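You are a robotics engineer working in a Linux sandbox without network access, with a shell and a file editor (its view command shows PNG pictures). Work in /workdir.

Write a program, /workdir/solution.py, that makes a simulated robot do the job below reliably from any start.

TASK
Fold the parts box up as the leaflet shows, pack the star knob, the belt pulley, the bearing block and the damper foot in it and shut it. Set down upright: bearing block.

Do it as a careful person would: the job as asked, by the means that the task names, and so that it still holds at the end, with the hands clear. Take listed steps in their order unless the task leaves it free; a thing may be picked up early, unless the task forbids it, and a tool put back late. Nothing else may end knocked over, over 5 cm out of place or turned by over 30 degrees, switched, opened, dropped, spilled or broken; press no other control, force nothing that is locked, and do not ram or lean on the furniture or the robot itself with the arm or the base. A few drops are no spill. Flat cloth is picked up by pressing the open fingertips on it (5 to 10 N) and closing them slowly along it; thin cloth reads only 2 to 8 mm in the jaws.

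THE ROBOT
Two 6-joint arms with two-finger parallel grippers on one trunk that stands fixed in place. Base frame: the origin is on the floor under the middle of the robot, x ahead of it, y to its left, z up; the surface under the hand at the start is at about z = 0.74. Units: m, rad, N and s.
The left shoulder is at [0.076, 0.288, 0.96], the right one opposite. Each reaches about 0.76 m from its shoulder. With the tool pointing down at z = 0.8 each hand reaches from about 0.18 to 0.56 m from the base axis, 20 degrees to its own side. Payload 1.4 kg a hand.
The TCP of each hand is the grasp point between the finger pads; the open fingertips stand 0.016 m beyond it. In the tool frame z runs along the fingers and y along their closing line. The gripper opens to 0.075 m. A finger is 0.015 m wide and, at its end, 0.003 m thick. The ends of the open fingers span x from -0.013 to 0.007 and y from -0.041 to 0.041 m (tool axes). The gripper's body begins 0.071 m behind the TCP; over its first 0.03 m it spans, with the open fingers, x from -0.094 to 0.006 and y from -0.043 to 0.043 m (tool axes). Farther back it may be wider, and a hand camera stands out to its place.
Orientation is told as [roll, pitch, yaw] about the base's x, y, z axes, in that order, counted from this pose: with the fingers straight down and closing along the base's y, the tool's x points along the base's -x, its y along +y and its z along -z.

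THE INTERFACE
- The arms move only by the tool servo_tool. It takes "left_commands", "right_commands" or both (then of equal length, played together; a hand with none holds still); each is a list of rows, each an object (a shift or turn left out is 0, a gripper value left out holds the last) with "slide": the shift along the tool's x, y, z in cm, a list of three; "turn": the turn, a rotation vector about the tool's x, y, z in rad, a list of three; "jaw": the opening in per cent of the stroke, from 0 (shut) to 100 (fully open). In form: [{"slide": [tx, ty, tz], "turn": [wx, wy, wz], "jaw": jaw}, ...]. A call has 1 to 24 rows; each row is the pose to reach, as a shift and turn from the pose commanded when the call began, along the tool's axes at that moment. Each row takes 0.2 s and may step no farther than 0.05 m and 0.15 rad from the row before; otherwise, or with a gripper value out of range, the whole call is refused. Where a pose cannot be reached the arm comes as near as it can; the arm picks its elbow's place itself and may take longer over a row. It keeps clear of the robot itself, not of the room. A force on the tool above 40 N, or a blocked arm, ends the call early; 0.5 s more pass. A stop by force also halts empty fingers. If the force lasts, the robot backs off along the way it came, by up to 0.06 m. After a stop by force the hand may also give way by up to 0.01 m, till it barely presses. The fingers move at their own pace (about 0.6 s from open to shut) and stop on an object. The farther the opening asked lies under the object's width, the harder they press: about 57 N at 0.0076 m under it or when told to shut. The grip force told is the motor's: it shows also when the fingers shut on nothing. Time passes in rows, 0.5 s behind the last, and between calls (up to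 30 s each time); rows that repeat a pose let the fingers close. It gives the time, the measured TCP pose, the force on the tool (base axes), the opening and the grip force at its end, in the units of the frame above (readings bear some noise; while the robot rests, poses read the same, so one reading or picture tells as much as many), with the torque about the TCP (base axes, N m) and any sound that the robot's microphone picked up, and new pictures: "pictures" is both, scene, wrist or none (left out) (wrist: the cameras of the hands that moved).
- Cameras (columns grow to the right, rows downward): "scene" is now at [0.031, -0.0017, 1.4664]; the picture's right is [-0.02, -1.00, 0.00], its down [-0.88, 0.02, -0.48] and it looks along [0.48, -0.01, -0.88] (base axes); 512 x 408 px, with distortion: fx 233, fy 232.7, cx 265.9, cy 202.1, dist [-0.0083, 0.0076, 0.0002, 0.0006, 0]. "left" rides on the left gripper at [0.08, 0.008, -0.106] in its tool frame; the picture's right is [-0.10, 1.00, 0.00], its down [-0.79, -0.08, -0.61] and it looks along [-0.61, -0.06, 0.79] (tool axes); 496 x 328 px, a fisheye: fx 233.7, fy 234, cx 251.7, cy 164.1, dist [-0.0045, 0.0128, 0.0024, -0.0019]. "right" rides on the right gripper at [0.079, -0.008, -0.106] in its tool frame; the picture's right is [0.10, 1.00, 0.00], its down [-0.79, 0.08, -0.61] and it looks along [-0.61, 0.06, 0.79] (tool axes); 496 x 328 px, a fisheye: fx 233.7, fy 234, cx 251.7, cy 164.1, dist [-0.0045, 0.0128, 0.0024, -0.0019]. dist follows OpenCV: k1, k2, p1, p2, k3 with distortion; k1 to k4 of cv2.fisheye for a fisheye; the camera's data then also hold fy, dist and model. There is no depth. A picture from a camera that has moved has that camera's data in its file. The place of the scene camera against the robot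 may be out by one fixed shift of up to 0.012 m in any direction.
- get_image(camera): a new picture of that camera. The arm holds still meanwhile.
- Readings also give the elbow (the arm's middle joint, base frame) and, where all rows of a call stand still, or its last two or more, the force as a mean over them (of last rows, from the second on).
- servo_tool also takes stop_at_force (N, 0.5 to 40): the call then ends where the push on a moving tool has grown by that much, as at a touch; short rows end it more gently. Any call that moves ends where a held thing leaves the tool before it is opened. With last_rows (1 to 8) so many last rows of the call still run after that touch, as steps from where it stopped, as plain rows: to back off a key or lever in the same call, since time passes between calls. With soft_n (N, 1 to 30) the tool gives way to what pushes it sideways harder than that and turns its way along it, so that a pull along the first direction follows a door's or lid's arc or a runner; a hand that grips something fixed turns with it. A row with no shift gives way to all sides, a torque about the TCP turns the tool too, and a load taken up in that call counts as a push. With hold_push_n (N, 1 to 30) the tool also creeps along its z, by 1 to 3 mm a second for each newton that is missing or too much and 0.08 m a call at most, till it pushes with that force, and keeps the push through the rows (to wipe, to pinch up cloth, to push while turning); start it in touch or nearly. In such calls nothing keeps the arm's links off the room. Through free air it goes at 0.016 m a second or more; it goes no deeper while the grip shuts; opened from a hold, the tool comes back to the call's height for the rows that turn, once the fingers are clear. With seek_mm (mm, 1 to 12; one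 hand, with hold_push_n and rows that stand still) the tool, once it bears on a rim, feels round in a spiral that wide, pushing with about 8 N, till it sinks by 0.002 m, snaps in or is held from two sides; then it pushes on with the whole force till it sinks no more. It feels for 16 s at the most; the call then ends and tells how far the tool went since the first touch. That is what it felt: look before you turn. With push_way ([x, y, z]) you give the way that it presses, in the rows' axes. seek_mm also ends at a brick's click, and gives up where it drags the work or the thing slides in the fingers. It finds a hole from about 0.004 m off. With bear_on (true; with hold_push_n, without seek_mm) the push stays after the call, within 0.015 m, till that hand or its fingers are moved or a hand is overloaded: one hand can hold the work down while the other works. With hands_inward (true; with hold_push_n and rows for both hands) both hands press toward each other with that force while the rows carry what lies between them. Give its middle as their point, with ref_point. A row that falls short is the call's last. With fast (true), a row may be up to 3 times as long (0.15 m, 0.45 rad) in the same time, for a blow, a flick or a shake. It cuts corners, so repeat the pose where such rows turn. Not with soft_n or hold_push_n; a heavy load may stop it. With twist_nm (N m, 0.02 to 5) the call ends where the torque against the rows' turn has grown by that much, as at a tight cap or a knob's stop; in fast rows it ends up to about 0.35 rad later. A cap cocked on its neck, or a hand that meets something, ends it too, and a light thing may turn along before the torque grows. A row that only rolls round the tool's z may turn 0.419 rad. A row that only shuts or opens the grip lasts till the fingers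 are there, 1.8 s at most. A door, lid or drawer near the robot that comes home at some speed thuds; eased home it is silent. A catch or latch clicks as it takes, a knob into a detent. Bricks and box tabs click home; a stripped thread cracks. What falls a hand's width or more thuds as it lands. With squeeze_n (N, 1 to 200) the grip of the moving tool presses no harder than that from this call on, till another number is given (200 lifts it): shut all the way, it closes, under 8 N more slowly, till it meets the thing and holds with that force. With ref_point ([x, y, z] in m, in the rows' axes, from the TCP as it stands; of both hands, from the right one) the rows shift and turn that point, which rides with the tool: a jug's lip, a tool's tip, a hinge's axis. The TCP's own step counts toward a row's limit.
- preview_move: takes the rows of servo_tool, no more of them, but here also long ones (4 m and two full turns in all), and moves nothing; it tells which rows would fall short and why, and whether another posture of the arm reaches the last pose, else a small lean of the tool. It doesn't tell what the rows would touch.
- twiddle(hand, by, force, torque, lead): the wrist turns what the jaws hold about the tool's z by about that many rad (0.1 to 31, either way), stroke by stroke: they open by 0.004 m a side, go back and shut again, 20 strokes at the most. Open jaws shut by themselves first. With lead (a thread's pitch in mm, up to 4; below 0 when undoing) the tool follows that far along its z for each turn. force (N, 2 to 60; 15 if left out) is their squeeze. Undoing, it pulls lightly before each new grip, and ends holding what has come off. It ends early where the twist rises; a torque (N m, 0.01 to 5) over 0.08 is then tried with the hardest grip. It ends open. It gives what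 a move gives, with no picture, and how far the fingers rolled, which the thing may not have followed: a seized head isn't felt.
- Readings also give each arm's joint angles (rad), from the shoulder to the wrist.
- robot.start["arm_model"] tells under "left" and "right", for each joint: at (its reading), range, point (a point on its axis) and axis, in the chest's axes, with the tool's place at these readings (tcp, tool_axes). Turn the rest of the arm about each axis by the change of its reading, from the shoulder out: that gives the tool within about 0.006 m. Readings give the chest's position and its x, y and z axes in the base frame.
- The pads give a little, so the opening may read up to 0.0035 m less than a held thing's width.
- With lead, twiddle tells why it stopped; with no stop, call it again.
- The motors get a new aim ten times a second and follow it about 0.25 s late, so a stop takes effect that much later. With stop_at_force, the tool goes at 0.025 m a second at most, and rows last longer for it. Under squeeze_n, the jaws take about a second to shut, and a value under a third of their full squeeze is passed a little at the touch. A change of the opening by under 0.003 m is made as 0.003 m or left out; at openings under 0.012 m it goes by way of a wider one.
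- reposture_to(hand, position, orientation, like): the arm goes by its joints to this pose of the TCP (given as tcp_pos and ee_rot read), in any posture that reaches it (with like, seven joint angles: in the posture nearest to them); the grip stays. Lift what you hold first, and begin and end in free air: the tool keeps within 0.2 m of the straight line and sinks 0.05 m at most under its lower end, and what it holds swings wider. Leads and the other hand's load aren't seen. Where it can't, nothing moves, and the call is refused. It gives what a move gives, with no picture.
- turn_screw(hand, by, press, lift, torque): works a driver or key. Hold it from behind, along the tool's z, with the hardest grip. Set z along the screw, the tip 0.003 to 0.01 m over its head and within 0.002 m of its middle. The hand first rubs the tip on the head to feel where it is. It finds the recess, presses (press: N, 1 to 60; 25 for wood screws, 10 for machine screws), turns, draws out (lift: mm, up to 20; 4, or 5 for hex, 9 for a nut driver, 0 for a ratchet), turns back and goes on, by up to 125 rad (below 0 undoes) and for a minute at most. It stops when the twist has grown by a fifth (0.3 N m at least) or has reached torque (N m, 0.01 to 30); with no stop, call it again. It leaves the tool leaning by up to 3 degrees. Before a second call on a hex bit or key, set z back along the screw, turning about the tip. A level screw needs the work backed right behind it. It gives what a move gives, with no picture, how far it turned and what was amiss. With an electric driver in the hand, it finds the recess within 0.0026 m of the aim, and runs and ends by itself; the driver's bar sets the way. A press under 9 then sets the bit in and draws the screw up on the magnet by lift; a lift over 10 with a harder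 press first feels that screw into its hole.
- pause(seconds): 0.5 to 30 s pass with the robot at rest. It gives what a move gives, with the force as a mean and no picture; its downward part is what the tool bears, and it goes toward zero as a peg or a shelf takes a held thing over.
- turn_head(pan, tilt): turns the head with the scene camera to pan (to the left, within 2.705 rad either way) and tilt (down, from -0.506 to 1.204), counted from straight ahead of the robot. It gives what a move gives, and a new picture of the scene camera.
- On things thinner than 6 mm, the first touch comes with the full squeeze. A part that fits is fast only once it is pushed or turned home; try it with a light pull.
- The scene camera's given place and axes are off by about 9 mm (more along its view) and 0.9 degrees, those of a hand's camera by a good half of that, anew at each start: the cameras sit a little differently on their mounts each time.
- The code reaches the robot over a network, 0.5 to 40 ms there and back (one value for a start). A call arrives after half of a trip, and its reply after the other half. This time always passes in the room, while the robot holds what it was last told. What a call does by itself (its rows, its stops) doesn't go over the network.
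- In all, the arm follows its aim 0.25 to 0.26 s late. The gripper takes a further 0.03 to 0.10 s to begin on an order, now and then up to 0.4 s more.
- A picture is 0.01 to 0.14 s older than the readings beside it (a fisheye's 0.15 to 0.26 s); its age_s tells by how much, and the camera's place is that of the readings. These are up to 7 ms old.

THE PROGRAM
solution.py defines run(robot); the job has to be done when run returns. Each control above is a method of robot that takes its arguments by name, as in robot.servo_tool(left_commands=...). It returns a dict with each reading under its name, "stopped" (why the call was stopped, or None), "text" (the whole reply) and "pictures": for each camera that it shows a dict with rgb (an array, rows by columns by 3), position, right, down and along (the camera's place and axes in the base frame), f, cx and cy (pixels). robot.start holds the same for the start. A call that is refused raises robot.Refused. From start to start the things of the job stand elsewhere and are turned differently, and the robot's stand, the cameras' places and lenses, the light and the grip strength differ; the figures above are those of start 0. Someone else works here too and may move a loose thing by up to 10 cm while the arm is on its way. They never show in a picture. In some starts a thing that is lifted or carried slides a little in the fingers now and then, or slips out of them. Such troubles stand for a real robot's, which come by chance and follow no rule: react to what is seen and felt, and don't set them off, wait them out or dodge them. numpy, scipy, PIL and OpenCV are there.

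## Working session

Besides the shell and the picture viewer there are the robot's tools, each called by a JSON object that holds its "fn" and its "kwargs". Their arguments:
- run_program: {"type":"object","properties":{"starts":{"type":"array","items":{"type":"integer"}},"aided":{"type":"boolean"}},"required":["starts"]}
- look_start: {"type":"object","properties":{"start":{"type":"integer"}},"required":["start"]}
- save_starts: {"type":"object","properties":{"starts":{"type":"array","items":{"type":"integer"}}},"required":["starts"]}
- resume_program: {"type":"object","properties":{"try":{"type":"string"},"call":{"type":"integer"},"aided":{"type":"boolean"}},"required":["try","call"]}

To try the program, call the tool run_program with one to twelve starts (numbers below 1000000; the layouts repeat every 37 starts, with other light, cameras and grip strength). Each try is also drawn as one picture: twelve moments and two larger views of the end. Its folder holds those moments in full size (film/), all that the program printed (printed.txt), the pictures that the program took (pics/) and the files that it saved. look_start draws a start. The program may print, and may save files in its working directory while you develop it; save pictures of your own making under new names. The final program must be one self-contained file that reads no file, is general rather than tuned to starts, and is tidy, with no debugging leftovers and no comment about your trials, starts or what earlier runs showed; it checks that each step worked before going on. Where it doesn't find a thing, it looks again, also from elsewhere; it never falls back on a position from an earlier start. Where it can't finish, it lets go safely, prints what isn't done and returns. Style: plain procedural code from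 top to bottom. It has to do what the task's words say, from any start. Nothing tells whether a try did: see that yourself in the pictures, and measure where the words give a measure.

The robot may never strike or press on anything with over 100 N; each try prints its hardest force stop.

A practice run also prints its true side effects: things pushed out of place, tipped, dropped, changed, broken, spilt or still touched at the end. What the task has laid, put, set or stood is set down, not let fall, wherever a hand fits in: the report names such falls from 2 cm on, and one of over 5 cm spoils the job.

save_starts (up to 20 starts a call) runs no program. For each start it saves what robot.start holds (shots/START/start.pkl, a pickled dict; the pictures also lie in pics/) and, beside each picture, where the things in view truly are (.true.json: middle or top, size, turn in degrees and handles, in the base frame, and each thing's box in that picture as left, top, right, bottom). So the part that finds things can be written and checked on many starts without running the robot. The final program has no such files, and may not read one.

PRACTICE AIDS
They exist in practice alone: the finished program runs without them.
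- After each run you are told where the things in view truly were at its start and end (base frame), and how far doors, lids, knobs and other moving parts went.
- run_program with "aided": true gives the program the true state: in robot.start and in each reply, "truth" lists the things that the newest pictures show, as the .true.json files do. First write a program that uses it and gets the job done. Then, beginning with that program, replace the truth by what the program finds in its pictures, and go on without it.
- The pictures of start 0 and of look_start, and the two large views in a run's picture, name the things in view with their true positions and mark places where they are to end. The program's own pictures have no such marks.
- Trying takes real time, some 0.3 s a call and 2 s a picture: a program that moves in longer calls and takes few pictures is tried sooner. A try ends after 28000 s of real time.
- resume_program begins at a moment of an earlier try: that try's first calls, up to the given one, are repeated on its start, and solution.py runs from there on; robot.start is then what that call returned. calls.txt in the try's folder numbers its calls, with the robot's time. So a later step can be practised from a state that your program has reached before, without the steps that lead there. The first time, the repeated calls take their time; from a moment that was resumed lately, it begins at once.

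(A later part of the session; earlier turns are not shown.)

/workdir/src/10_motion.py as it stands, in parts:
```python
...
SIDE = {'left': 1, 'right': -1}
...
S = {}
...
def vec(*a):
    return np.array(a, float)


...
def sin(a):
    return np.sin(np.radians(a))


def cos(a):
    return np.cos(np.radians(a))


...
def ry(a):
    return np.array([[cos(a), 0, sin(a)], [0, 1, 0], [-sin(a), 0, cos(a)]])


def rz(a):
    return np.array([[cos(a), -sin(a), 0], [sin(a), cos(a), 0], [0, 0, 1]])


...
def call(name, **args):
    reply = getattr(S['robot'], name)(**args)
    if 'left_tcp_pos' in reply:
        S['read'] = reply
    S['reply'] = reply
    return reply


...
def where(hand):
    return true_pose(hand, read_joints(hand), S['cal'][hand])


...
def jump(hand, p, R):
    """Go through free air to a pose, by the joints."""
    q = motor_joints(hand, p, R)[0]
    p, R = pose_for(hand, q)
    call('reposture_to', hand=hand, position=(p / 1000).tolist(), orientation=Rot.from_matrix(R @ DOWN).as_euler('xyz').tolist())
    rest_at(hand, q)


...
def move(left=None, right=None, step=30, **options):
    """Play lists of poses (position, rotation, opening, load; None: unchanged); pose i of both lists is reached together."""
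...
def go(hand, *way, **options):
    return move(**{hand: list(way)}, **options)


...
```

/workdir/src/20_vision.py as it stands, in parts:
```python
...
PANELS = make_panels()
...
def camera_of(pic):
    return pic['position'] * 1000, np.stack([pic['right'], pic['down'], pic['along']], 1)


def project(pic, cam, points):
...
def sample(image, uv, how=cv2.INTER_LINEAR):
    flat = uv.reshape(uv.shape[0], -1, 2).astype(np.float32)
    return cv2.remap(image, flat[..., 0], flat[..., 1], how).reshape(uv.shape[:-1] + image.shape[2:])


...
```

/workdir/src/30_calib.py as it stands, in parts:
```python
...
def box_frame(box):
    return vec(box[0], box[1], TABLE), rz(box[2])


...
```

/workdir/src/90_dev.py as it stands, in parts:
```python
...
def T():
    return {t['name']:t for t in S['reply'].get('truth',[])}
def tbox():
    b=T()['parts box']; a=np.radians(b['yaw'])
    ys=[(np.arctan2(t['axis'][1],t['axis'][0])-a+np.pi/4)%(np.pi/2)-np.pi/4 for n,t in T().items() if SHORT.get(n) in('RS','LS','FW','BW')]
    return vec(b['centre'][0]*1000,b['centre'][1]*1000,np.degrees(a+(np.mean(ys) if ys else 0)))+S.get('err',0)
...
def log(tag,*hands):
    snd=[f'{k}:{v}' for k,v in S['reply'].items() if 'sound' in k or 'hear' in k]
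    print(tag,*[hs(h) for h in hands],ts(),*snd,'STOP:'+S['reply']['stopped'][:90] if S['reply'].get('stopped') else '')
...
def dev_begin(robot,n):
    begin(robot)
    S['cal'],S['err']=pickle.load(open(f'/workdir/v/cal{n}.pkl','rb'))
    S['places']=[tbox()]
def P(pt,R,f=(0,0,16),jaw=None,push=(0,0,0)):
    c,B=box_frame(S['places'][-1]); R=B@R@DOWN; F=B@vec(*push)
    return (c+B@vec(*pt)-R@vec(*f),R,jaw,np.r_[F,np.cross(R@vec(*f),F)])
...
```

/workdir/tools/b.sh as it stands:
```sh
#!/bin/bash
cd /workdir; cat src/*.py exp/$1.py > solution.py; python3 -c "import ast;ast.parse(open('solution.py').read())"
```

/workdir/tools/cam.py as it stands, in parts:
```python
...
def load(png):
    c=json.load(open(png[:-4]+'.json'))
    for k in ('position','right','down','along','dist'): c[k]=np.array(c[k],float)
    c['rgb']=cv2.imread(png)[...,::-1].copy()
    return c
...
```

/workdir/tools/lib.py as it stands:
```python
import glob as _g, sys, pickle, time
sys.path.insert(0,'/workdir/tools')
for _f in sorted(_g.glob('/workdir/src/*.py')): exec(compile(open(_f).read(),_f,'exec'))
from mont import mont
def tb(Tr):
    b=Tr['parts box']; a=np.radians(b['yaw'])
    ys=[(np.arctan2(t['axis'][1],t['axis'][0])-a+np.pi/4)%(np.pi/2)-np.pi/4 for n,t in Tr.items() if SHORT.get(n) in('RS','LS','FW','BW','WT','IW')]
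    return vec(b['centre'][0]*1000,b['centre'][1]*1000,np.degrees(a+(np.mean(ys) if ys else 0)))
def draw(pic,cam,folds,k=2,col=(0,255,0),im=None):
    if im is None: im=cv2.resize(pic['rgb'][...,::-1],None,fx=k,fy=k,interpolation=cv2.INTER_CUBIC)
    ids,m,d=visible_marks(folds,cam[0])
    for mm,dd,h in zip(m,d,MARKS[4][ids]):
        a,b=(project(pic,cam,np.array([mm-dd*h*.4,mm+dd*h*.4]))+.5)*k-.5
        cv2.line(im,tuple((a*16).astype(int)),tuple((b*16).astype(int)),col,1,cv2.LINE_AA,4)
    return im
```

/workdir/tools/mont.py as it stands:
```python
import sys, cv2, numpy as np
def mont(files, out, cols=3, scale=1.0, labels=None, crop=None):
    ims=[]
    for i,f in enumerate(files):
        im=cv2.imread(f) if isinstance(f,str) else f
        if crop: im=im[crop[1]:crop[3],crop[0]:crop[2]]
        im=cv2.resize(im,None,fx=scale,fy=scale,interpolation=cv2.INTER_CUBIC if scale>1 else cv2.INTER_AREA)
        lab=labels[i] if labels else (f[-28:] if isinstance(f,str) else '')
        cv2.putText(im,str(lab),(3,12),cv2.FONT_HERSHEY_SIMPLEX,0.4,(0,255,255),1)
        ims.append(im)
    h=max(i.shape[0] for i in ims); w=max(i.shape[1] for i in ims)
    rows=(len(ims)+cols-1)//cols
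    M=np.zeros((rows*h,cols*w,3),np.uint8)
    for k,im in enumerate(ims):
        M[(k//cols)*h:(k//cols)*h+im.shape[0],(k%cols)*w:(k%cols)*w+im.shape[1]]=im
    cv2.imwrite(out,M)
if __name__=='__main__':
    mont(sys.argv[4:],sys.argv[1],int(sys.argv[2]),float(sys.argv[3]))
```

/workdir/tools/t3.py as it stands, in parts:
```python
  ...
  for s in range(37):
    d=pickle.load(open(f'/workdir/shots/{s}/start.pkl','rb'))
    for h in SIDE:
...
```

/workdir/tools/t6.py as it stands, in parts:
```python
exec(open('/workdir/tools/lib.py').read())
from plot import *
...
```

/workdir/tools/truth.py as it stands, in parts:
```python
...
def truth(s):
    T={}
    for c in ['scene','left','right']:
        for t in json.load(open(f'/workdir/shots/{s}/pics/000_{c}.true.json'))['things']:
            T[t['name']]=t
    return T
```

{"fn": "run_program", "kwargs": {"starts": [27], "aided": true}}

```text
start 27: the program ran to its end; ended at 50 s after 36 calls; force stops 0; side effects: none; picture: runs/016_start27/film.png
truly, at the start (base frame, m): parts box middle [0.356, 0.091, 0.741], turned -85.0 degrees; star knob middle [0.448, -0.259, 0.756], turned 90.0 degrees; parts box inside top [0.357, 0.091, 0.743], turned -85.0 degrees; belt pulley middle [0.448, -0.187, 0.755], turned 90.0 degrees; bearing block middle [0.35, -0.259, 0.758], turned 180.0 degrees; damper foot middle [0.35, -0.187, 0.756], turned 90.0 degrees; parts box front wall middle [0.263, 0.083, 0.741], turned to -0.0 degrees (shut 90.0, open 0.0); parts box wall top middle [0.238, 0.08, 0.741], turned to -0.0 degrees (shut 90.0, open 0.0); parts box inner wall middle [0.214, 0.078, 0.741], turned to -0.0 degrees (shut 90.0, open 0.0); parts box right front ear middle [0.271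, -0.025, 0.741], turned to -0.0 degrees (shut 90.0, open 0.0); parts box right side middle [0.366, -0.016, 0.741], turned to 0.0 degrees (shut 90.0, open 0.0); parts box left front ear middle [0.251, 0.19, 0.741], turned to -0.0 degrees (shut 90.0, open 0.0); parts box left side middle [0.346, 0.199, 0.741], turned to 0.0 degrees (shut 90.0, open 0.0); parts box back wall middle [0.448, 0.1, 0.741], turned to -0.0 degrees (shut 90.0, open 0.0); parts box right back ear middle [0.458, -0.008, 0.741], turned to 0.0 degrees (shut 90.0, open 0.0); order tray middle [0.398, -0.223, 0.747], turned 90.0 degrees
truly, at the end (base frame, m): parts box middle [0.356, 0.085, 0.742], turned -84.0 degrees; star knob middle [0.448, -0.259, 0.756], turned 90.0 degrees; parts box inside top [0.358, 0.086, 0.743], turned -84.0 degrees; belt pulley middle [0.448, -0.187, 0.755], turned 90.0 degrees; bearing block middle [0.35, -0.259, 0.758], turned 180.0 degrees; damper foot middle [0.35, -0.187, 0.756], turned 90.0 degrees; parts box right side middle [0.367, -0.022, 0.742], turned to 0.2 degrees (shut 90.0, open 0.0); parts box left side middle [0.345, 0.193, 0.742], turned to 0.5 degrees (shut 90.0, open 0.0); parts box right back ear middle [0.459, -0.013, 0.742], turned to 0.0 degrees (shut 90.0, open 0.0); parts box right front ear middle [0.272, -0.031, 0.742], turned to 0.0 degrees (shut 90.0, open 0.0); parts box left front ear middle [0.25, 0.183, 0.742], turned to 0.0 degrees (shut 90.0, open 0.0); parts box left back ear middle [0.437, 0.202, 0.742], turned to 0.0 degrees (shut 90.0, open 0.0); parts box front wall middle [0.263, 0.076, 0.742], turned to 0.0 degrees (shut 90.0, open 0.0); parts box back wall middle [0.449, 0.095, 0.742], turned to 0.0 degrees (shut 90.0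, open 0.0); parts box wall top middle [0.238, 0.074, 0.742], turned to -0.0 degrees (shut 90.0, open 0.0); parts box inner wall middle [0.214, 0.071, 0.742], turned to -0.0 degrees (shut 90.0, open 0.0)
truly, parts that move: parts box front wall turns from 90 (shut) to 0 (open) degrees: -0 at the start, -0 to -0 on the way, 0 at the end; parts box wall top turns from 90 (shut) to 0 (open) degrees: -0 at the start, -0 to -0 on the way, -0 at the end; parts box inner wall turns from 90 (shut) to 0 (open) degrees: -0 at the start, -0 to -0 on the way, -0 at the end; parts box right front ear turns from 90 (shut) to 0 (open) degrees: -0 at the start, -0 to -0 on the way, 0 at the end; parts box right side turns from 90 (shut) to 0 (open) degrees: 0 at the start, 0 to 10.3 on the way, 0.2 at the end; parts box left front ear turns from 90 (shut) to 0 (open) degrees: -0 at the start, -0 to -0 on the way, 0 at the end; parts box left side turns from 90 (shut) to 0 (open) degrees: 0 at the start, 0 to 0.5 on the way, 0.5 at the end; parts box back wall turns from 90 (shut) to 0 (open) degrees: -0 at the start, -0 to -0 on the way, 0 at the end
--- tilt 20 N 8
in r e[-2.2  0.1  1.1] F[6 0 3] g31 [356 91 -85]  
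1 r e[-2.1  0.6  1.3] F[ 5 -3  0] g31 [356 91 -85] RS1 
4 r e[-2.   1.1  0.6] F[ 5  0 -2] g31 [356 91 -85] RS2 
10 r e[-12.3   2.3   4.6] F[ 0  1 -1] g30 [356 91 -85] RS1 
20 r e[-15.9   5.5   6.1] F[ 1 -2  0] g30 [356 91 -85] RS1 
30 r e[-15.1   4.1   4.4] F[-1  3 -2] g30 [356 91 -85] RS1 
45 r e[-10.7   3.1   1.5] F[ 0 -1 -1] g30 [355 91 -85] RS1 
free [355 91 -85] RS1 
--- tilt 5 N 8
in r e[-2.   0.8  0.3] F[ 7 -1  2] g31 [355 91 -85]  
1 r e[-1.9  1.4  0.9] F[ 6 -2 -2] g31 [355 91 -85] RS1 
4 r e[-2.2  1.2  0.5] F[ 5  2 -2] g31 [355 91 -85] RS3 
10 r e[-1.8  1.5 -0.9] F[ 6  1 -3] g31 [355 91 -85] RS7 
20 r e[-16.9   5.1   2.1] F[ 0  0 -1] g30 [355 91 -85]  
30 r e[-17.6   7.4   0.9] F[0 0 0] g30 [355 91 -85]  
45 r e[-16.    5.7   0.2] F[ 2  0 -1] g30 [355 90 -85]  
free [355 90 -85]  
--- tilt 20 N 15
in r e[ 0.  -1.   1.3] F[14 -2  4] g31 [357 86 -84]  
1 r e[-0.5 -0.4  1.2] F[11  3  0] g31 [357 86 -84]  
4 r e[-0.4  0.5  0.1] F[10  2 -2] g31 [357 86 -84] RS1 
10 r e[ 0.   0.6 -0.9] F[10  0 -3] g31 [357 86 -84] RS5 
20 r e[ 1.1  0.5 -4.2] F[ 9  1 -3] g31 [357 86 -84] RS10 
30 r e[-20.4   4.8   4.4] F[ 1 -1 -1] g30 [357 86 -84] LS0 
45 r e[-17.6   5.2   1.4] F[ 1  0 -1] g30 [357 86 -84] LS0 
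free [356 87 -84] LS0 
--- tilt 40 N 10
in r e[-1.   0.   1.9] F[12 -3  7] g31 [356 86 -84] LS0 
1 r e[-1.5  0.3  1.9] F[11  1  2] g31 [356 86 -84] LS0 
4 r e[-1.1  0.5  1. ] F[ 8  5 -2] g31 [356 86 -84] RS1 LS0 
10 r e[-10.6   1.7   6.7] F[ 1  1 -2] g30 [356 86 -84] LS0 
20 r e[-11.4   2.8   7.4] F[ 0  2 -1] g30 [356 86 -84] LS0 
30 r e[-9.2  1.6  3.9] F[0 2 0] g30 [356 86 -84] LS0 
45 r e[-5.9 -0.   0.1] F[ 0  2 -1] g30 [356 85 -84] LS0 
free [356 85 -84] LS0
```

```bash
cd /workdir && cat > exp/e6.py <<'E'
def run(robot):
    dev_begin(robot,27)
    RL=ry(-20)@rz(90)
    for tilt,N in ((8,14),(15,22)):
        print('--- tilt',tilt,'N',N)
        R=ry(tilt)@rz(90); f=(0,-15,16)
        move(left=[P((-65,0,60),RL,jaw=0),P((-65,0,3),RL),P((-65,0,3),RL,push=(0,0,-20))],
             right=[P((137,0,60),R,f,30),P((137,0,6),R,f),P((137,0,6),R,f)])
        go('right',P((137,0,0),R,f),P((137,0,0),R,f,push=(0,0,-5)),P((128,0,0),R,f,push=(-7,0,-3)),step=5)
        move(right=[P((128,0,0),R,f,push=(-N,0,-3))],left=[P((-65,0,3),RL,push=(N*.6,0,-25))],step=5,pictures='wrist'); log('in','right')
        def arc(a):
            t=min(5,a*.4)
            return P((85+43*cos(a),0,43*sin(a)),R,f,push=(-N*cos(a)-t*sin(a),0,-N*sin(a)+t*cos(a)))
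        for a in (5,10,15,20,30,45,60):
            go('right',arc(a),step=4,pictures='wrist'); log(a,'right')
            if a>10 and T()['parts box right side']['now']<3: break
        move(right=[P((130,0,40),R,f),P((160,0,40),R,f)],left=[P((-65,0,3),RL),P((-65,0,60),RL)],pictures='wrist'); log('free')
        S['places']=[tbox()]
        if T()['parts box right side']['now']>3: break
E
tools/b.sh e6
```

```text
(no output)
```

{"fn": "run_program", "kwargs": {"starts": [27], "aided": true}}

```text
start 27: the program ran to its end; ended at 15 s after 11 calls; force stops 0; side effects: none; picture: runs/017_start27/film.png
truly, at the start (base frame, m): parts box middle [0.356, 0.091, 0.741], turned -85.0 degrees; star knob middle [0.448, -0.259, 0.756], turned 90.0 degrees; parts box inside top [0.357, 0.091, 0.743], turned -85.0 degrees; belt pulley middle [0.448, -0.187, 0.755], turned 90.0 degrees; bearing block middle [0.35, -0.259, 0.758], turned 180.0 degrees; damper foot middle [0.35, -0.187, 0.756], turned 90.0 degrees; parts box front wall middle [0.263, 0.083, 0.741], turned to -0.0 degrees (shut 90.0, open 0.0); parts box wall top middle [0.238, 0.08, 0.741], turned to -0.0 degrees (shut 90.0, open 0.0); parts box inner wall middle [0.214, 0.078, 0.741], turned to -0.0 degrees (shut 90.0, open 0.0); parts box right front ear middle [0.271, -0.025, 0.741], turned to -0.0 degrees (shut 90.0, open 0.0); parts box right side middle [0.366, -0.016, 0.741], turned to 0.0 degrees (shut 90.0, open 0.0); parts box left front ear middle [0.251, 0.19, 0.741], turned to -0.0 degrees (shut 90.0, open 0.0); parts box left side middle [0.346, 0.199, 0.741], turned to 0.0 degrees (shut 90.0, open 0.0); parts box back wall middle [0.448, 0.1, 0.741], turned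 to -0.0 degrees (shut 90.0, open 0.0); parts box right back ear middle [0.458, -0.008, 0.741], turned to 0.0 degrees (shut 90.0, open 0.0); order tray middle [0.398, -0.223, 0.747], turned 90.0 degrees
truly, at the end (base frame, m): parts box middle [0.355, 0.091, 0.742], turned -85.0 degrees; star knob middle [0.448, -0.259, 0.756], turned 90.0 degrees; parts box inside top [0.357, 0.091, 0.743], turned -85.0 degrees; belt pulley middle [0.448, -0.187, 0.755], turned 90.0 degrees; bearing block middle [0.35, -0.259, 0.758], turned 180.0 degrees; damper foot middle [0.35, -0.187, 0.756], turned 90.0 degrees; parts box right side middle [0.365, -0.017, 0.743], turned to 4.9 degrees (shut 90.0, open 0.0); parts box left side middle [0.346, 0.199, 0.742], turned to 0.2 degrees (shut 90.0, open 0.0); parts box right back ear middle [0.458, -0.008, 0.743], turned to 0.0 degrees (shut 90.0, open 0.0); parts box right front ear middle [0.27, -0.025, 0.743], turned to 0.0 degrees (shut 90.0, open 0.0); parts box left back ear middle [0.438, 0.207, 0.742], turned to 0.0 degrees (shut 90.0, open 0.0); parts box left front ear middle [0.251, 0.19, 0.742], turned to 0.0 degrees (shut 90.0, open 0.0); parts box front wall middle [0.263, 0.082, 0.742], turned to 0.0 degrees (shut 90.0, open 0.0); parts box back wall middle [0.448, 0.099, 0.742], turned to 0.0 degrees (shut 90.0, open 0.0); parts box wall top middle [0.238, 0.08, 0.742], turned to -0.0 degrees (shut 90.0, open 0.0); parts box inner wall middle [0.213, 0.078, 0.742], turned to -0.0 degrees (shut 90.0, open 0.0)
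truly, parts that move: parts box front wall turns from 90 (shut) to 0 (open) degrees: -0 at the start, -0 to -0 on the way, 0 at the end; parts box wall top turns from 90 (shut) to 0 (open) degrees: -0 at the start, -0 to -0 on the way, -0 at the end; parts box inner wall turns from 90 (shut) to 0 (open) degrees: -0 at the start, -0 to -0 on the way, -0 at the end; parts box right front ear turns from 90 (shut) to 0 (open) degrees: -0 at the start, -0 to -0 on the way, 0 at the end; parts box right side turns from 90 (shut) to 0 (open) degrees: 0 at the start, 0 to 16.6 on the way, 4.9 at the end; parts box left front ear turns from 90 (shut) to 0 (open) degrees: -0 at the start, -0 to -0 on the way, 0 at the end; parts box left side turns from 90 (shut) to 0 (open) degrees: 0 at the start, 0 to 0.2 on the way, 0.2 at the end; parts box back wall turns from 90 (shut) to 0 (open) degrees: -0 at the start, -0 to 0.1 on the way, 0 at the end
--- tilt 8 N 14
in r e[-2.7 -0.3  0.5] F[7 3 3] g31 [356 91 -85]  
5 r e[-2.8  0.3  0.8] F[10  0 -4] g31 [356 91 -85] RS4 
10 r e[-3.2  0.1  1.3] F[11  1 -4] g31 [356 91 -85] RS9 
15 r e[-3.1  0.3  1. ] F[ 9  3 -3] g31 [356 91 -85] RS14 
20 r e[-2.4 -0.   0. ] F[ 9  3 -4] g31 [356 91 -85] RS17 
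30 r e[-20.8   5.2   2.9] F[-1  1 -3] g30 [356 91 -85] RS5 
45 r e[-31.6   9.1   4.1] F[ 1 -1 -1] g30 [356 91 -85] RS5 
60 r e[-24.6   7.    0.4] F[ 3 -3  0] g30 [356 91 -85] RS5 
free [355 91 -85] RS5
```

```bash
cd /workdir
python - <<'E'
import json,glob
d=json.load(open(glob.glob('/workdir/shots/27/pics/*scene*.true.json')[0]))
d=d if isinstance(d,list) else d.get('things',d)
print([ (t['name']) for t in d]); print(d[0]); print([t for t in d if 'tray' in t['name']])
E
cat tools/truth.py | head -30
```

```text
['parts box', 'star knob', 'parts box inside', 'belt pulley', 'bearing block', 'damper foot', 'parts box front wall', 'parts box wall top', 'parts box inner wall', 'parts box right front ear', 'parts box right side', 'parts box left front ear', 'parts box left side', 'parts box back wall', 'parts box right back ear', 'order tray']
{'name': 'parts box', 'centre': [0.356, 0.091, 0.741], 'size': [0.173, 0.143, 0.003], 'yaw': -85.0, 'tilt': 0, 'foot_top_z': [0.74, 0.743], 'box': [211, 183, 268, 226]}
[{'name': 'order tray', 'centre': [0.398, -0.223, 0.747], 'size': [0.15, 0.2, 0.014], 'yaw': 90.0, 'tilt': 0, 'foot_top_z': [0.74, 0.754], 'box': [311, 166, 363, 222]}]
import json
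def truth(s):
    T={}
    for c in ['scene','left','right']:
        for t in json.load(open(f'/workdir/shots/{s}/pics/000_{c}.true.json'))['things']:
            T[t['name']]=t
    return T
```

```bash
cd /workdir && cat > tools/layouts.py <<'E'
exec(open('/workdir/tools/lib.py').read())
from truth import truth
ims=[]
for s in range(37):
    st=pickle.load(open(f'shots/{s}/start.pkl','rb')); pic=st['pictures']['scene']; Tr=truth(s)
    k=3.6; xs=np.arange(800,60,-k); ys=np.arange(620,-380,-k)
    Y,X=np.meshgrid(ys,xs); im=sample(pic['rgb'],project(pic,camera_of(pic),np.stack([X,Y,0*X+740],-1)))[...,::-1].copy()
    px=lambda p:(np.stack([(620-p[...,1])/k,(800-p[...,0])/k],-1)).astype(np.int32)
    c,B=box_frame(tb(Tr))
    for n,(_,_,_,o) in PANELS.items(): cv2.polylines(im,[px(np.c_[o,np.zeros(len(o))]@B.T+c)],True,(0,0,255),1)
    if 'order tray' in Tr:
        t=Tr['order tray']; cv2.polylines(im,[px(np.array([[75,100,0],[-75,100,0],[-75,-100,0],[75,-100,0]])@rz(t['yaw']).T+vec(*t['centre'])*1000)],True,(0,255,0),1)
    for sy in (1,-1): cv2.circle(im,tuple(px(vec(60,300*sy))),int(520/k),(255,255,0),1)
    cv2.putText(im,str(s),(3,14),0,.5,(0,255,255),2); ims.append(im)
ims+=[ims[0]*0]*5
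cv2.imwrite('v/a.png',np.vstack([np.hstack(ims[i*7:i*7+7]) for i in range(6)]))
E
python tools/layouts.py
```

```text
(no output)
```

View /workdir/v/a.png

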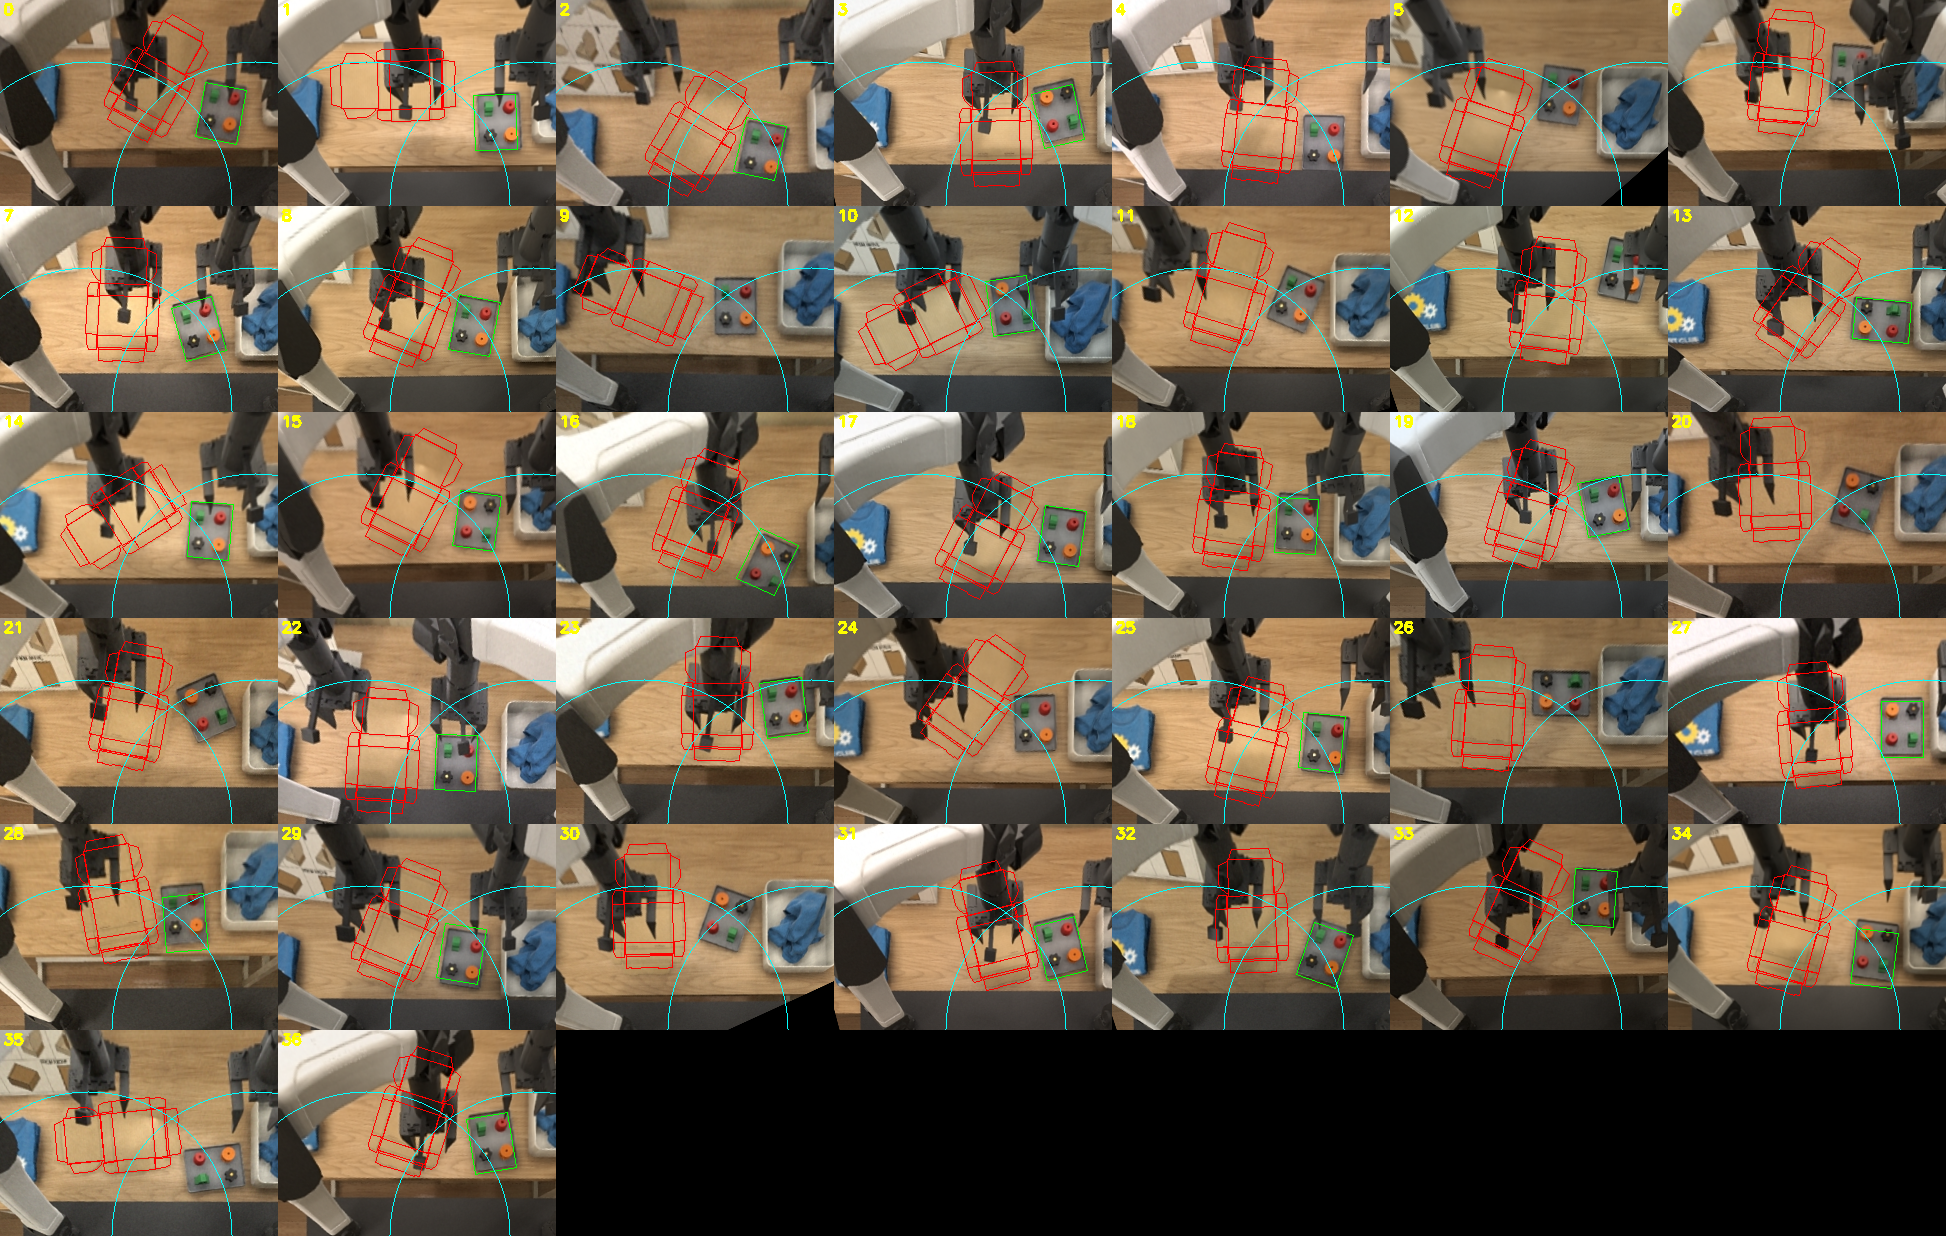

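```bash
cd /workdir
cat >> src/90_dev.py <<'E'
def lean(toward,by,yaw):
    return rz(toward)@ry(by)@rz(yaw-toward)
def dev_start(robot,n,cal=None):
    dev_begin(robot,n)
    for h in SIDE: jump(h,*where(h))
def look():
    call('get_image',camera='scene'); S['places']=[tbox()]
def ang(n):
    t=T().get('parts box '+n); return t['now'] if t else None
E
cat > exp/f1.py <<'E'
def side(s):
    w,h=('right','left') if s>0 else ('left','right')
    RH=lean(90+90*s,25,90); hold=lambda z=3,push=(0,0,0):P((-25*s,0,z),RH,jaw=0,push=push)
    f=(0,-15*s,16); R=lean(90-90*s,8,90); N=14
    at=lambda x,z,R,fx=0,fz=0:P((s*x,0,z),R,f,30,(s*fx,0,fz))
    def arc(a,r,R,N,t,back=0): return at(86.5-back+r*cos(a)+1.5*sin(a),1.5+r*sin(a)-1.5*cos(a),R,-N*cos(a)-t*sin(a),-N*sin(a)+t*cos(a))
    move(**{h:[hold(70),hold(8)],w:[at(137,70,R),at(137,8,R)]})
    go(h,hold(),hold(push=(0,0,-22)),step=10)
    go(w,at(137,0,R),at(137,0,R,0,-5),at(128,0,R,-7,-3),step=5)
    move(**{h:[hold(push=(s*N*.6,0,-25))],w:[at(128,0,R,-N,-3),arc(5,43,R,N,2,1.5),arc(12,43,R,N,4,1.5),arc(20,43,R,N,4,1.5),arc(30,43,R,N,4,1.5)]},step=5,pictures='wrist'); log('lift',w)
    R2=lean(90-90*s,35,90)
    move(**{h:[hold(push=(0,0,-22))],w:[at(140,20,R),at(140,6,R2)]},step=15,pictures='wrist'); log('free',w)
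    go(w,at(136,1.7,R2,0,-2),at(124,1.7,R2,-4,-1),arc(15,38,R2,3,3),arc(30,36,R2,2,4),step=5,pictures='wrist'); log('under',w)
    go(w,*[arc(a,33,R2,0,5) for a in (45,60,75,90)],step=6,pictures='wrist'); log(90,w)
    go(w,arc(100,33,R2,0,5),step=6,pictures='wrist'); log(100,w)
    move(**{w:[at(110,40,R2),at(120,80,R2)],h:[hold(),hold(80)]},pictures='wrist'); log('done',w)
    look()
def run(robot):
    dev_start(robot,27)
    side(-1); side(1)
E
tools/b.sh f1
```

```text
(no output)
```

{"fn": "run_program", "kwargs": {"starts": [27], "aided": true}}

```text
start 27: the program ran to its end; ended at 39 s after 22 calls; force stops 0; side effects: none; picture: runs/018_start27/film.png
truly, at the start (base frame, m): parts box middle [0.356, 0.091, 0.741], turned -85.0 degrees; star knob middle [0.448, -0.259, 0.756], turned 90.0 degrees; parts box inside top [0.357, 0.091, 0.743], turned -85.0 degrees; belt pulley middle [0.448, -0.187, 0.755], turned 90.0 degrees; bearing block middle [0.35, -0.259, 0.758], turned 180.0 degrees; damper foot middle [0.35, -0.187, 0.756], turned 90.0 degrees; parts box front wall middle [0.263, 0.083, 0.741], turned to -0.0 degrees (shut 90.0, open 0.0); parts box wall top middle [0.238, 0.08, 0.741], turned to -0.0 degrees (shut 90.0, open 0.0); parts box inner wall middle [0.214, 0.078, 0.741], turned to -0.0 degrees (shut 90.0, open 0.0); parts box right front ear middle [0.271, -0.025, 0.741], turned to -0.0 degrees (shut 90.0, open 0.0); parts box right side middle [0.366, -0.016, 0.741], turned to 0.0 degrees (shut 90.0, open 0.0); parts box left front ear middle [0.251, 0.19, 0.741], turned to -0.0 degrees (shut 90.0, open 0.0); parts box left side middle [0.346, 0.199, 0.741], turned to 0.0 degrees (shut 90.0,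 open 0.0); parts box back wall middle [0.448, 0.1, 0.741], turned to -0.0 degrees (shut 90.0, open 0.0); parts box right back ear middle [0.458, -0.008, 0.741], turned to 0.0 degrees (shut 90.0, open 0.0); order tray middle [0.398, -0.223, 0.747], turned 90.0 degrees
truly, at the end (base frame, m): parts box middle [0.356, 0.098, 0.742], turned -85.0 degrees; star knob middle [0.448, -0.259, 0.756], turned 90.0 degrees; parts box inside top [0.357, 0.098, 0.743], turned -85.0 degrees; belt pulley middle [0.448, -0.187, 0.755], turned 90.0 degrees; bearing block middle [0.35, -0.259, 0.758], turned 180.0 degrees; damper foot middle [0.35, -0.187, 0.756], turned 90.0 degrees; parts box right side middle [0.364, -0.005, 0.755], turned to 37.8 degrees (shut 90.0, open 0.0); parts box left side middle [0.347, 0.2, 0.756], turned to 43.1 degrees (shut 90.0, open 0.0); parts box right back ear middle [0.457, 0.003, 0.755], turned to -0.0 degrees (shut 90.0, open 0.0); parts box right front ear middle [0.27, -0.013, 0.755], turned to -0.0 degrees (shut 90.0, open 0.0); parts box front wall middle [0.263, 0.09, 0.742], turned to -0.0 degrees (shut 90.0, open 0.0); parts box back wall middle [0.448, 0.106, 0.742], turned to -0.1 degrees (shut 90.0, open 0.0); parts box left front ear middle [0.252, 0.191, 0.756], turned to 0.0 degrees (shut 90.0, open 0.0); parts box left back ear middle [0.439, 0.208, 0.756], turned to 0.0 degrees (shut 90.0, open 0.0); parts box wall top middle [0.238, 0.088, 0.742], turned to -0.0 degrees (shut 90.0, open 0.0); parts box inner wall middle [0.213, 0.086, 0.742], turned to -0.0 degrees (shut 90.0, open 0.0)
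truly, parts that move: parts box front wall turns from 90 (shut) to 0 (open) degrees: -0 at the start, -0 to -0 on the way, -0 at the end; parts box wall top turns from 90 (shut) to 0 (open) degrees: -0 at the start, -0 to -0 on the way, -0 at the end; parts box inner wall turns from 90 (shut) to 0 (open) degrees: -0 at the start, -0 to -0 on the way, -0 at the end; parts box right front ear turns from 90 (shut) to 0 (open) degrees: -0 at the start, -0 to -0 on the way, -0 at the end; parts box right side turns from 90 (shut) to 0 (open) degrees: 0 at the start, 0 to 79.6 on the way, 37.8 at the end; parts box left front ear turns from 90 (shut) to 0 (open) degrees: -0 at the start, -0 to -0 on the way, 0 at the end; parts box left side turns from 90 (shut) to 0 (open) degrees: 0 at the start, 0 to 89.5 on the way, 43.1 at the end; parts box back wall turns from 90 (shut) to 0 (open) degrees: -0 at the start, -0.1 to -0 on the way, -0.1 at the end
lift l e[24.5  3.7  4. ] F[ 1  1 -2] g30 [356 91 -85] LS5 
free l e[-0.9  1.  -0.3] F[1 0 2] g30 [355 91 -85] LS5 
under l e[-1.7 -0.9 -1.3] F[-5  0 -5] g31 [355 91 -85] LS29 
90 l e[-3.4 -0.5 -1.3] F[-4  1  0] g30 [355 91 -85] LS79 
100 l e[-3.6 -0.6 -0.7] F[-4  1  2] g30 [355 91 -85] LS90 
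done l e[-1.3  0.7 -0.3] F[ 0  2 -1] g30 [356 92 -85] LS43 
lift r e[-27.1   7.3   3.3] F[ 0 -1 -1] g30 [356 91 -85] RS4 LS43 
free r e[ 0.8  0.3 -0.3] F[ 0 -2  1] g30 [356 91 -85] RS4 LS43 
under r e[ 4.8  1.5 -3.4] F[ 3  1 -6] g31 [356 91 -85] RS21 LS43 
90 r e[ 8.2  0.7 -5.3] F[ 7 -1  3] g31 [356 91 -85] RS68 LS43 
100 r e[ 7.9  0.3 -5.1] F[ 7 -1  3] g31 [356 91 -85] RS80 LS43 
done r e[ 0.1  0.4 -0.6] F[-1  2 -1] g30 [356 98 -85] RS38 LS43
```

```bash
cd /workdir
cat > exp/f2.py <<'E'
def run(robot):
    dev_start(robot,27); s=1
    w,h=('right','left') if s>0 else ('left','right')
    RH=lean(90+90*s,30,90); hold=lambda z=3,push=(0,0,0):P((-55*s,0,z),RH,jaw=0,push=push)
    f=(0,-15*s,16); R=lean(90-90*s,8,90); N=14
    at=lambda x,z,R,fx=0,fz=0:P((s*x,0,z),R,f,30,(s*fx,0,fz))
    def arc(a,r,R,N,t,back=0): return at(86.5-back+r*cos(a)+1.5*sin(a),1.5+r*sin(a)-1.5*cos(a),R,-N*cos(a)-t*sin(a),-N*sin(a)+t*cos(a))
    move(**{h:[hold(70),hold(8)],w:[at(137,70,R),at(137,8,R)]})
    go(h,hold(),hold(push=(0,0,-22)),step=10)
    go(w,at(137,0,R),at(137,0,R,0,-5),at(128,0,R,-7,-3),step=5)
    move(**{h:[hold(push=(s*N*.6,0,-25))],w:[at(128,0,R,-N,-3),arc(5,43,R,N,1,1.5),arc(12,43,R,N,2,1.5),arc(20,43,R,N,2,1.5),arc(30,43,R,N,2,1.5)]},step=5,pictures='wrist'); log('lift',w)
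    R2=lean(90-90*s,35,90)
    move(**{h:[hold(push=(0,0,-22))],w:[at(140,20,R),at(140,6,R2)]},step=15,pictures='wrist'); log('free',w)
    go(w,at(136,1.7,R2,0,-2),at(124,1.7,R2,-4,-1),arc(15,38,R2,3,3),arc(30,36,R2,2,4),step=5,pictures='wrist'); log('under',w)
    for top,wait in ((90,0),(90,0),(90,10),(120,0),(145,0),(145,10),(170,0)):
        go(w,*[arc(a,33,R2,0,5) for a in range(45,top+1,5)],step=10,pictures='wrist'); log((top,wait),w)
        if wait: call('pause',seconds=wait); call('get_image',camera=w); log('held',w)
        go(w,*[arc(a,33,R2,0,0) for a in range(top,25,-10)],step=10,pictures='wrist'); log('  back',w)
    call('pause',seconds=20); call('get_image',camera=w); log('later',w)
E
tools/b.sh f2
```

```text
(no output)
```

{"fn": "run_program", "kwargs": {"starts": [27], "aided": true}}

```text
start 27: the program ran to its end; ended at 104 s after 29 calls; force stops 0; side effects: order box is still touched; picture: runs/019_start27/film.png
truly, at the start (base frame, m): parts box middle [0.356, 0.091, 0.741], turned -85.0 degrees; star knob middle [0.448, -0.259, 0.756], turned 90.0 degrees; parts box inside top [0.357, 0.091, 0.743], turned -85.0 degrees; belt pulley middle [0.448, -0.187, 0.755], turned 90.0 degrees; bearing block middle [0.35, -0.259, 0.758], turned 180.0 degrees; damper foot middle [0.35, -0.187, 0.756], turned 90.0 degrees; parts box front wall middle [0.263, 0.083, 0.741], turned to -0.0 degrees (shut 90.0, open 0.0); parts box wall top middle [0.238, 0.08, 0.741], turned to -0.0 degrees (shut 90.0, open 0.0); parts box inner wall middle [0.214, 0.078, 0.741], turned to -0.0 degrees (shut 90.0, open 0.0); parts box right front ear middle [0.271, -0.025, 0.741], turned to -0.0 degrees (shut 90.0, open 0.0);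 parts box right side middle [0.366, -0.016, 0.741], turned to 0.0 degrees (shut 90.0, open 0.0); parts box left front ear middle [0.251, 0.19, 0.741], turned to -0.0 degrees (shut 90.0, open 0.0); parts box left side middle [0.346, 0.199, 0.741], turned to 0.0 degrees (shut 90.0, open 0.0); parts box back wall middle [0.448, 0.1, 0.741], turned to -0.0 degrees (shut 90.0, open 0.0); parts box right back ear middle [0.458, -0.008, 0.741], turned to 0.0 degrees (shut 90.0, open 0.0); order tray middle [0.398, -0.223, 0.747], turned 90.0 degrees
truly, at the end (base frame, m): parts box middle [0.355, 0.09, 0.741], turned -85.0 degrees; star knob middle [0.448, -0.259, 0.756], turned 90.0 degrees; parts box inside top [0.357, 0.09, 0.743], turned -85.0 degrees; belt pulley middle [0.448, -0.187, 0.755], turned 90.0 degrees; bearing block middle [0.35, -0.259, 0.758], turned 180.0 degrees; damper foot middle [0.35, -0.187, 0.756], turned 90.0 degrees; parts box right side middle [0.365, -0.018, 0.743], turned to 2.9 degrees (shut 90.0, open 0.0); parts box left side middle [0.346, 0.198, 0.741], turned to 0.0 degrees (shut 90.0, open 0.0); parts box right back ear middle [0.457, -0.009, 0.743], turned to 0.0 degrees (shut 90.0, open 0.0); parts box right front ear middle [0.27, -0.026, 0.743], turned to 0.0 degrees (shut 90.0, open 0.0); parts box left back ear middle [0.438, 0.205, 0.742], turned to 0.0 degrees (shut 90.0, open 0.0); parts box left front ear middle [0.251, 0.189, 0.742], turned to -0.0 degrees (shut 90.0, open 0.0); parts box front wall middle [0.262, 0.082, 0.742], turned to 0.0 degrees (shut 90.0, open 0.0); parts box back wall middle [0.448, 0.098, 0.741], turned to 0.0 degrees (shut 90.0, open 0.0); parts box wall top middle [0.237, 0.079, 0.742], turned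 to -0.0 degrees (shut 90.0, open 0.0); parts box inner wall middle [0.213, 0.077, 0.742], turned to -0.0 degrees (shut 90.0, open 0.0)
truly, parts that move: parts box front wall turns from 90 (shut) to 0 (open) degrees: -0 at the start, -0 to -0 on the way, 0 at the end; parts box wall top turns from 90 (shut) to 0 (open) degrees: -0 at the start, -0 to -0 on the way, -0 at the end; parts box inner wall turns from 90 (shut) to 0 (open) degrees: -0 at the start, -0 to -0 on the way, -0 at the end; parts box right front ear turns from 90 (shut) to 0 (open) degrees: -0 at the start, -0 to -0 on the way, 0 at the end; parts box right side turns from 90 (shut) to 0 (open) degrees: 0 at the start, 0 to 2.9 on the way, 2.9 at the end; parts box left front ear turns from 90 (shut) to 0 (open) degrees: -0 at the start, -0 to -0 on the way, -0 at the end; parts box left side turns from 90 (shut) to 0 (open) degrees: 0 at the start, 0 to 0 on the way, 0 at the end; parts box back wall turns from 90 (shut) to 0 (open) degrees: -0 at the start, -0 to -0 on the way, 0 at the end
lift r e[-27.8   7.    3.5] F[ 0  0 -1] g30 [356 91 -85] RS1 
free r e[ 0.4 -0.5  0.8] F[0 0 1] g30 [356 91 -85] RS1 
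under r e[-4.9  1.3  4. ] F[ 0  1 -2] g30 [356 91 -85] RS3 
(90, 0) r e[-8.   1.5  5.4] F[1 0 1] g30 [356 91 -85] RS3 
  back r e[ 0.4 -0.5 -0.1] F[0 0 2] g30 [355 91 -85] RS3 
(90, 0) r e[-7.3  1.3  5.1] F[ 2 -3  1] g30 [355 91 -85] RS3 
  back r e[ 0.2 -1.   0.5] F[1 1 0] g30 [355 91 -85] RS3 
(90, 10) r e[-7.1  0.8  5.3] F[ 2 -1  1] g30 [355 91 -85] RS3 
held r e[-7.3  0.9  5.2] F[ 1 -2  1] g30 [355 91 -85] RS3 
  back r e[ 0.4 -1.1 -0.1] F[0 0 2] g30 [355 91 -85] RS3 
(120, 0) r e[-4.9  0.5  1.2] F[ 2 -2  1] g30 [355 90 -85] RS3 
  back r e[ 0.5 -0.6 -0.7] F[0 2 0] g30 [355 90 -85] RS3 
(145, 0) r e[-1.6  0.7 -2. ] F[ 2 -3  1] g30 [355 90 -85] RS3 
  back r e[-0.1 -1.  -0.1] F[ 0 -4  1] g30 [355 90 -85] RS3 
(145, 10) r e[-0.4  0.1 -2.1] F[ 2 -1  0] g30 [355 90 -85] RS3 
held r e[-0.5  0.2 -2.3] F[1 0 0] g30 [355 90 -85] RS3 
  back r e[ 0.6 -0.1  0.1] F[ 2 -2  2] g30 [355 90 -85] RS3 
(170, 0) r e[ 3.4 -1.2 -4.2] F[ 1 -1  2] g30 [355 90 -85] RS3 
  back r e[-0.4 -1.6 -0.7] F[0 2 0] g30 [355 90 -85] RS3 
later r e[ 0.3 -1.7 -1.1] F[0 0 0] g30 [355 90 -85] RS3
```

```bash
cd /workdir && cat > exp/f2.py <<'E'
def run(robot):
    dev_start(robot,27); s=1
    w,h=('right','left') if s>0 else ('left','right')
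    RH=lean(90+90*s,30,90); hold=lambda z=3,push=(0,0,0):P((-55*s,0,z),RH,jaw=0,push=push)
    f=(0,-15*s,16); R=lean(90-90*s,5,90); N=8
    at=lambda x,z,R,fx=0,fz=0:P((s*x,0,z),R,f,30,(s*fx,0,fz))
    def arc(a,r,R,N,t,back=0): return at(86.5-back+r*cos(a)+1.5*sin(a),1.5+r*sin(a)-1.5*cos(a),R,-N*cos(a)-t*sin(a),-N*sin(a)+t*cos(a))
    move(**{h:[hold(70),hold(8)],w:[at(137,70,R),at(137,8,R)]})
    go(h,hold(),hold(push=(0,0,-22)),step=10)
    for i in range(4):
        go(w,at(135,8,R),at(135,0,R),at(135,0,R,0,-6),at(128,0,R,-N-5,-6),at(128,0,R,-N,-2),step=5,pictures='wrist'); log('in',w)
        go(w,arc(5,43,R,N,1,1.5),arc(12,43,R,N,2,1.5),arc(20,43,R,N,2,1.5),step=4,pictures='wrist'); log('lift',w)
        go(w,at(140,20,R),pictures='wrist'); log('free',w)
        if ang('right side')>4.5: break
    R2=lean(90-90*s,35,90)
    go(w,at(140,6,R2),step=15)
    go(w,at(136,1.7,R2,0,-4),at(124,1.7,R2,-6,-3),arc(15,38,R2,3,2),arc(30,36,R2,2,3),step=5,pictures='wrist'); log('under',w)
    if ang('right side')<15: return
    for top,wait in ((90,0),(90,0),(90,10),(120,0),(145,0),(145,10),(170,0)):
        go(w,*[arc(a,33,R2,0,5) for a in range(45,top+1,5)],step=10,pictures='wrist'); log((top,wait),w)
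        if wait: call('pause',seconds=wait); call('get_image',camera=w); log('held',w)
        go(w,*[arc(a,33,R2,0,0) for a in range(top,25,-10)],step=10,pictures='wrist'); log('  back',w)
    call('pause',seconds=20); call('get_image',camera=w); log('later',w)
E
tools/b.sh f2
```

```text
(no output)
```

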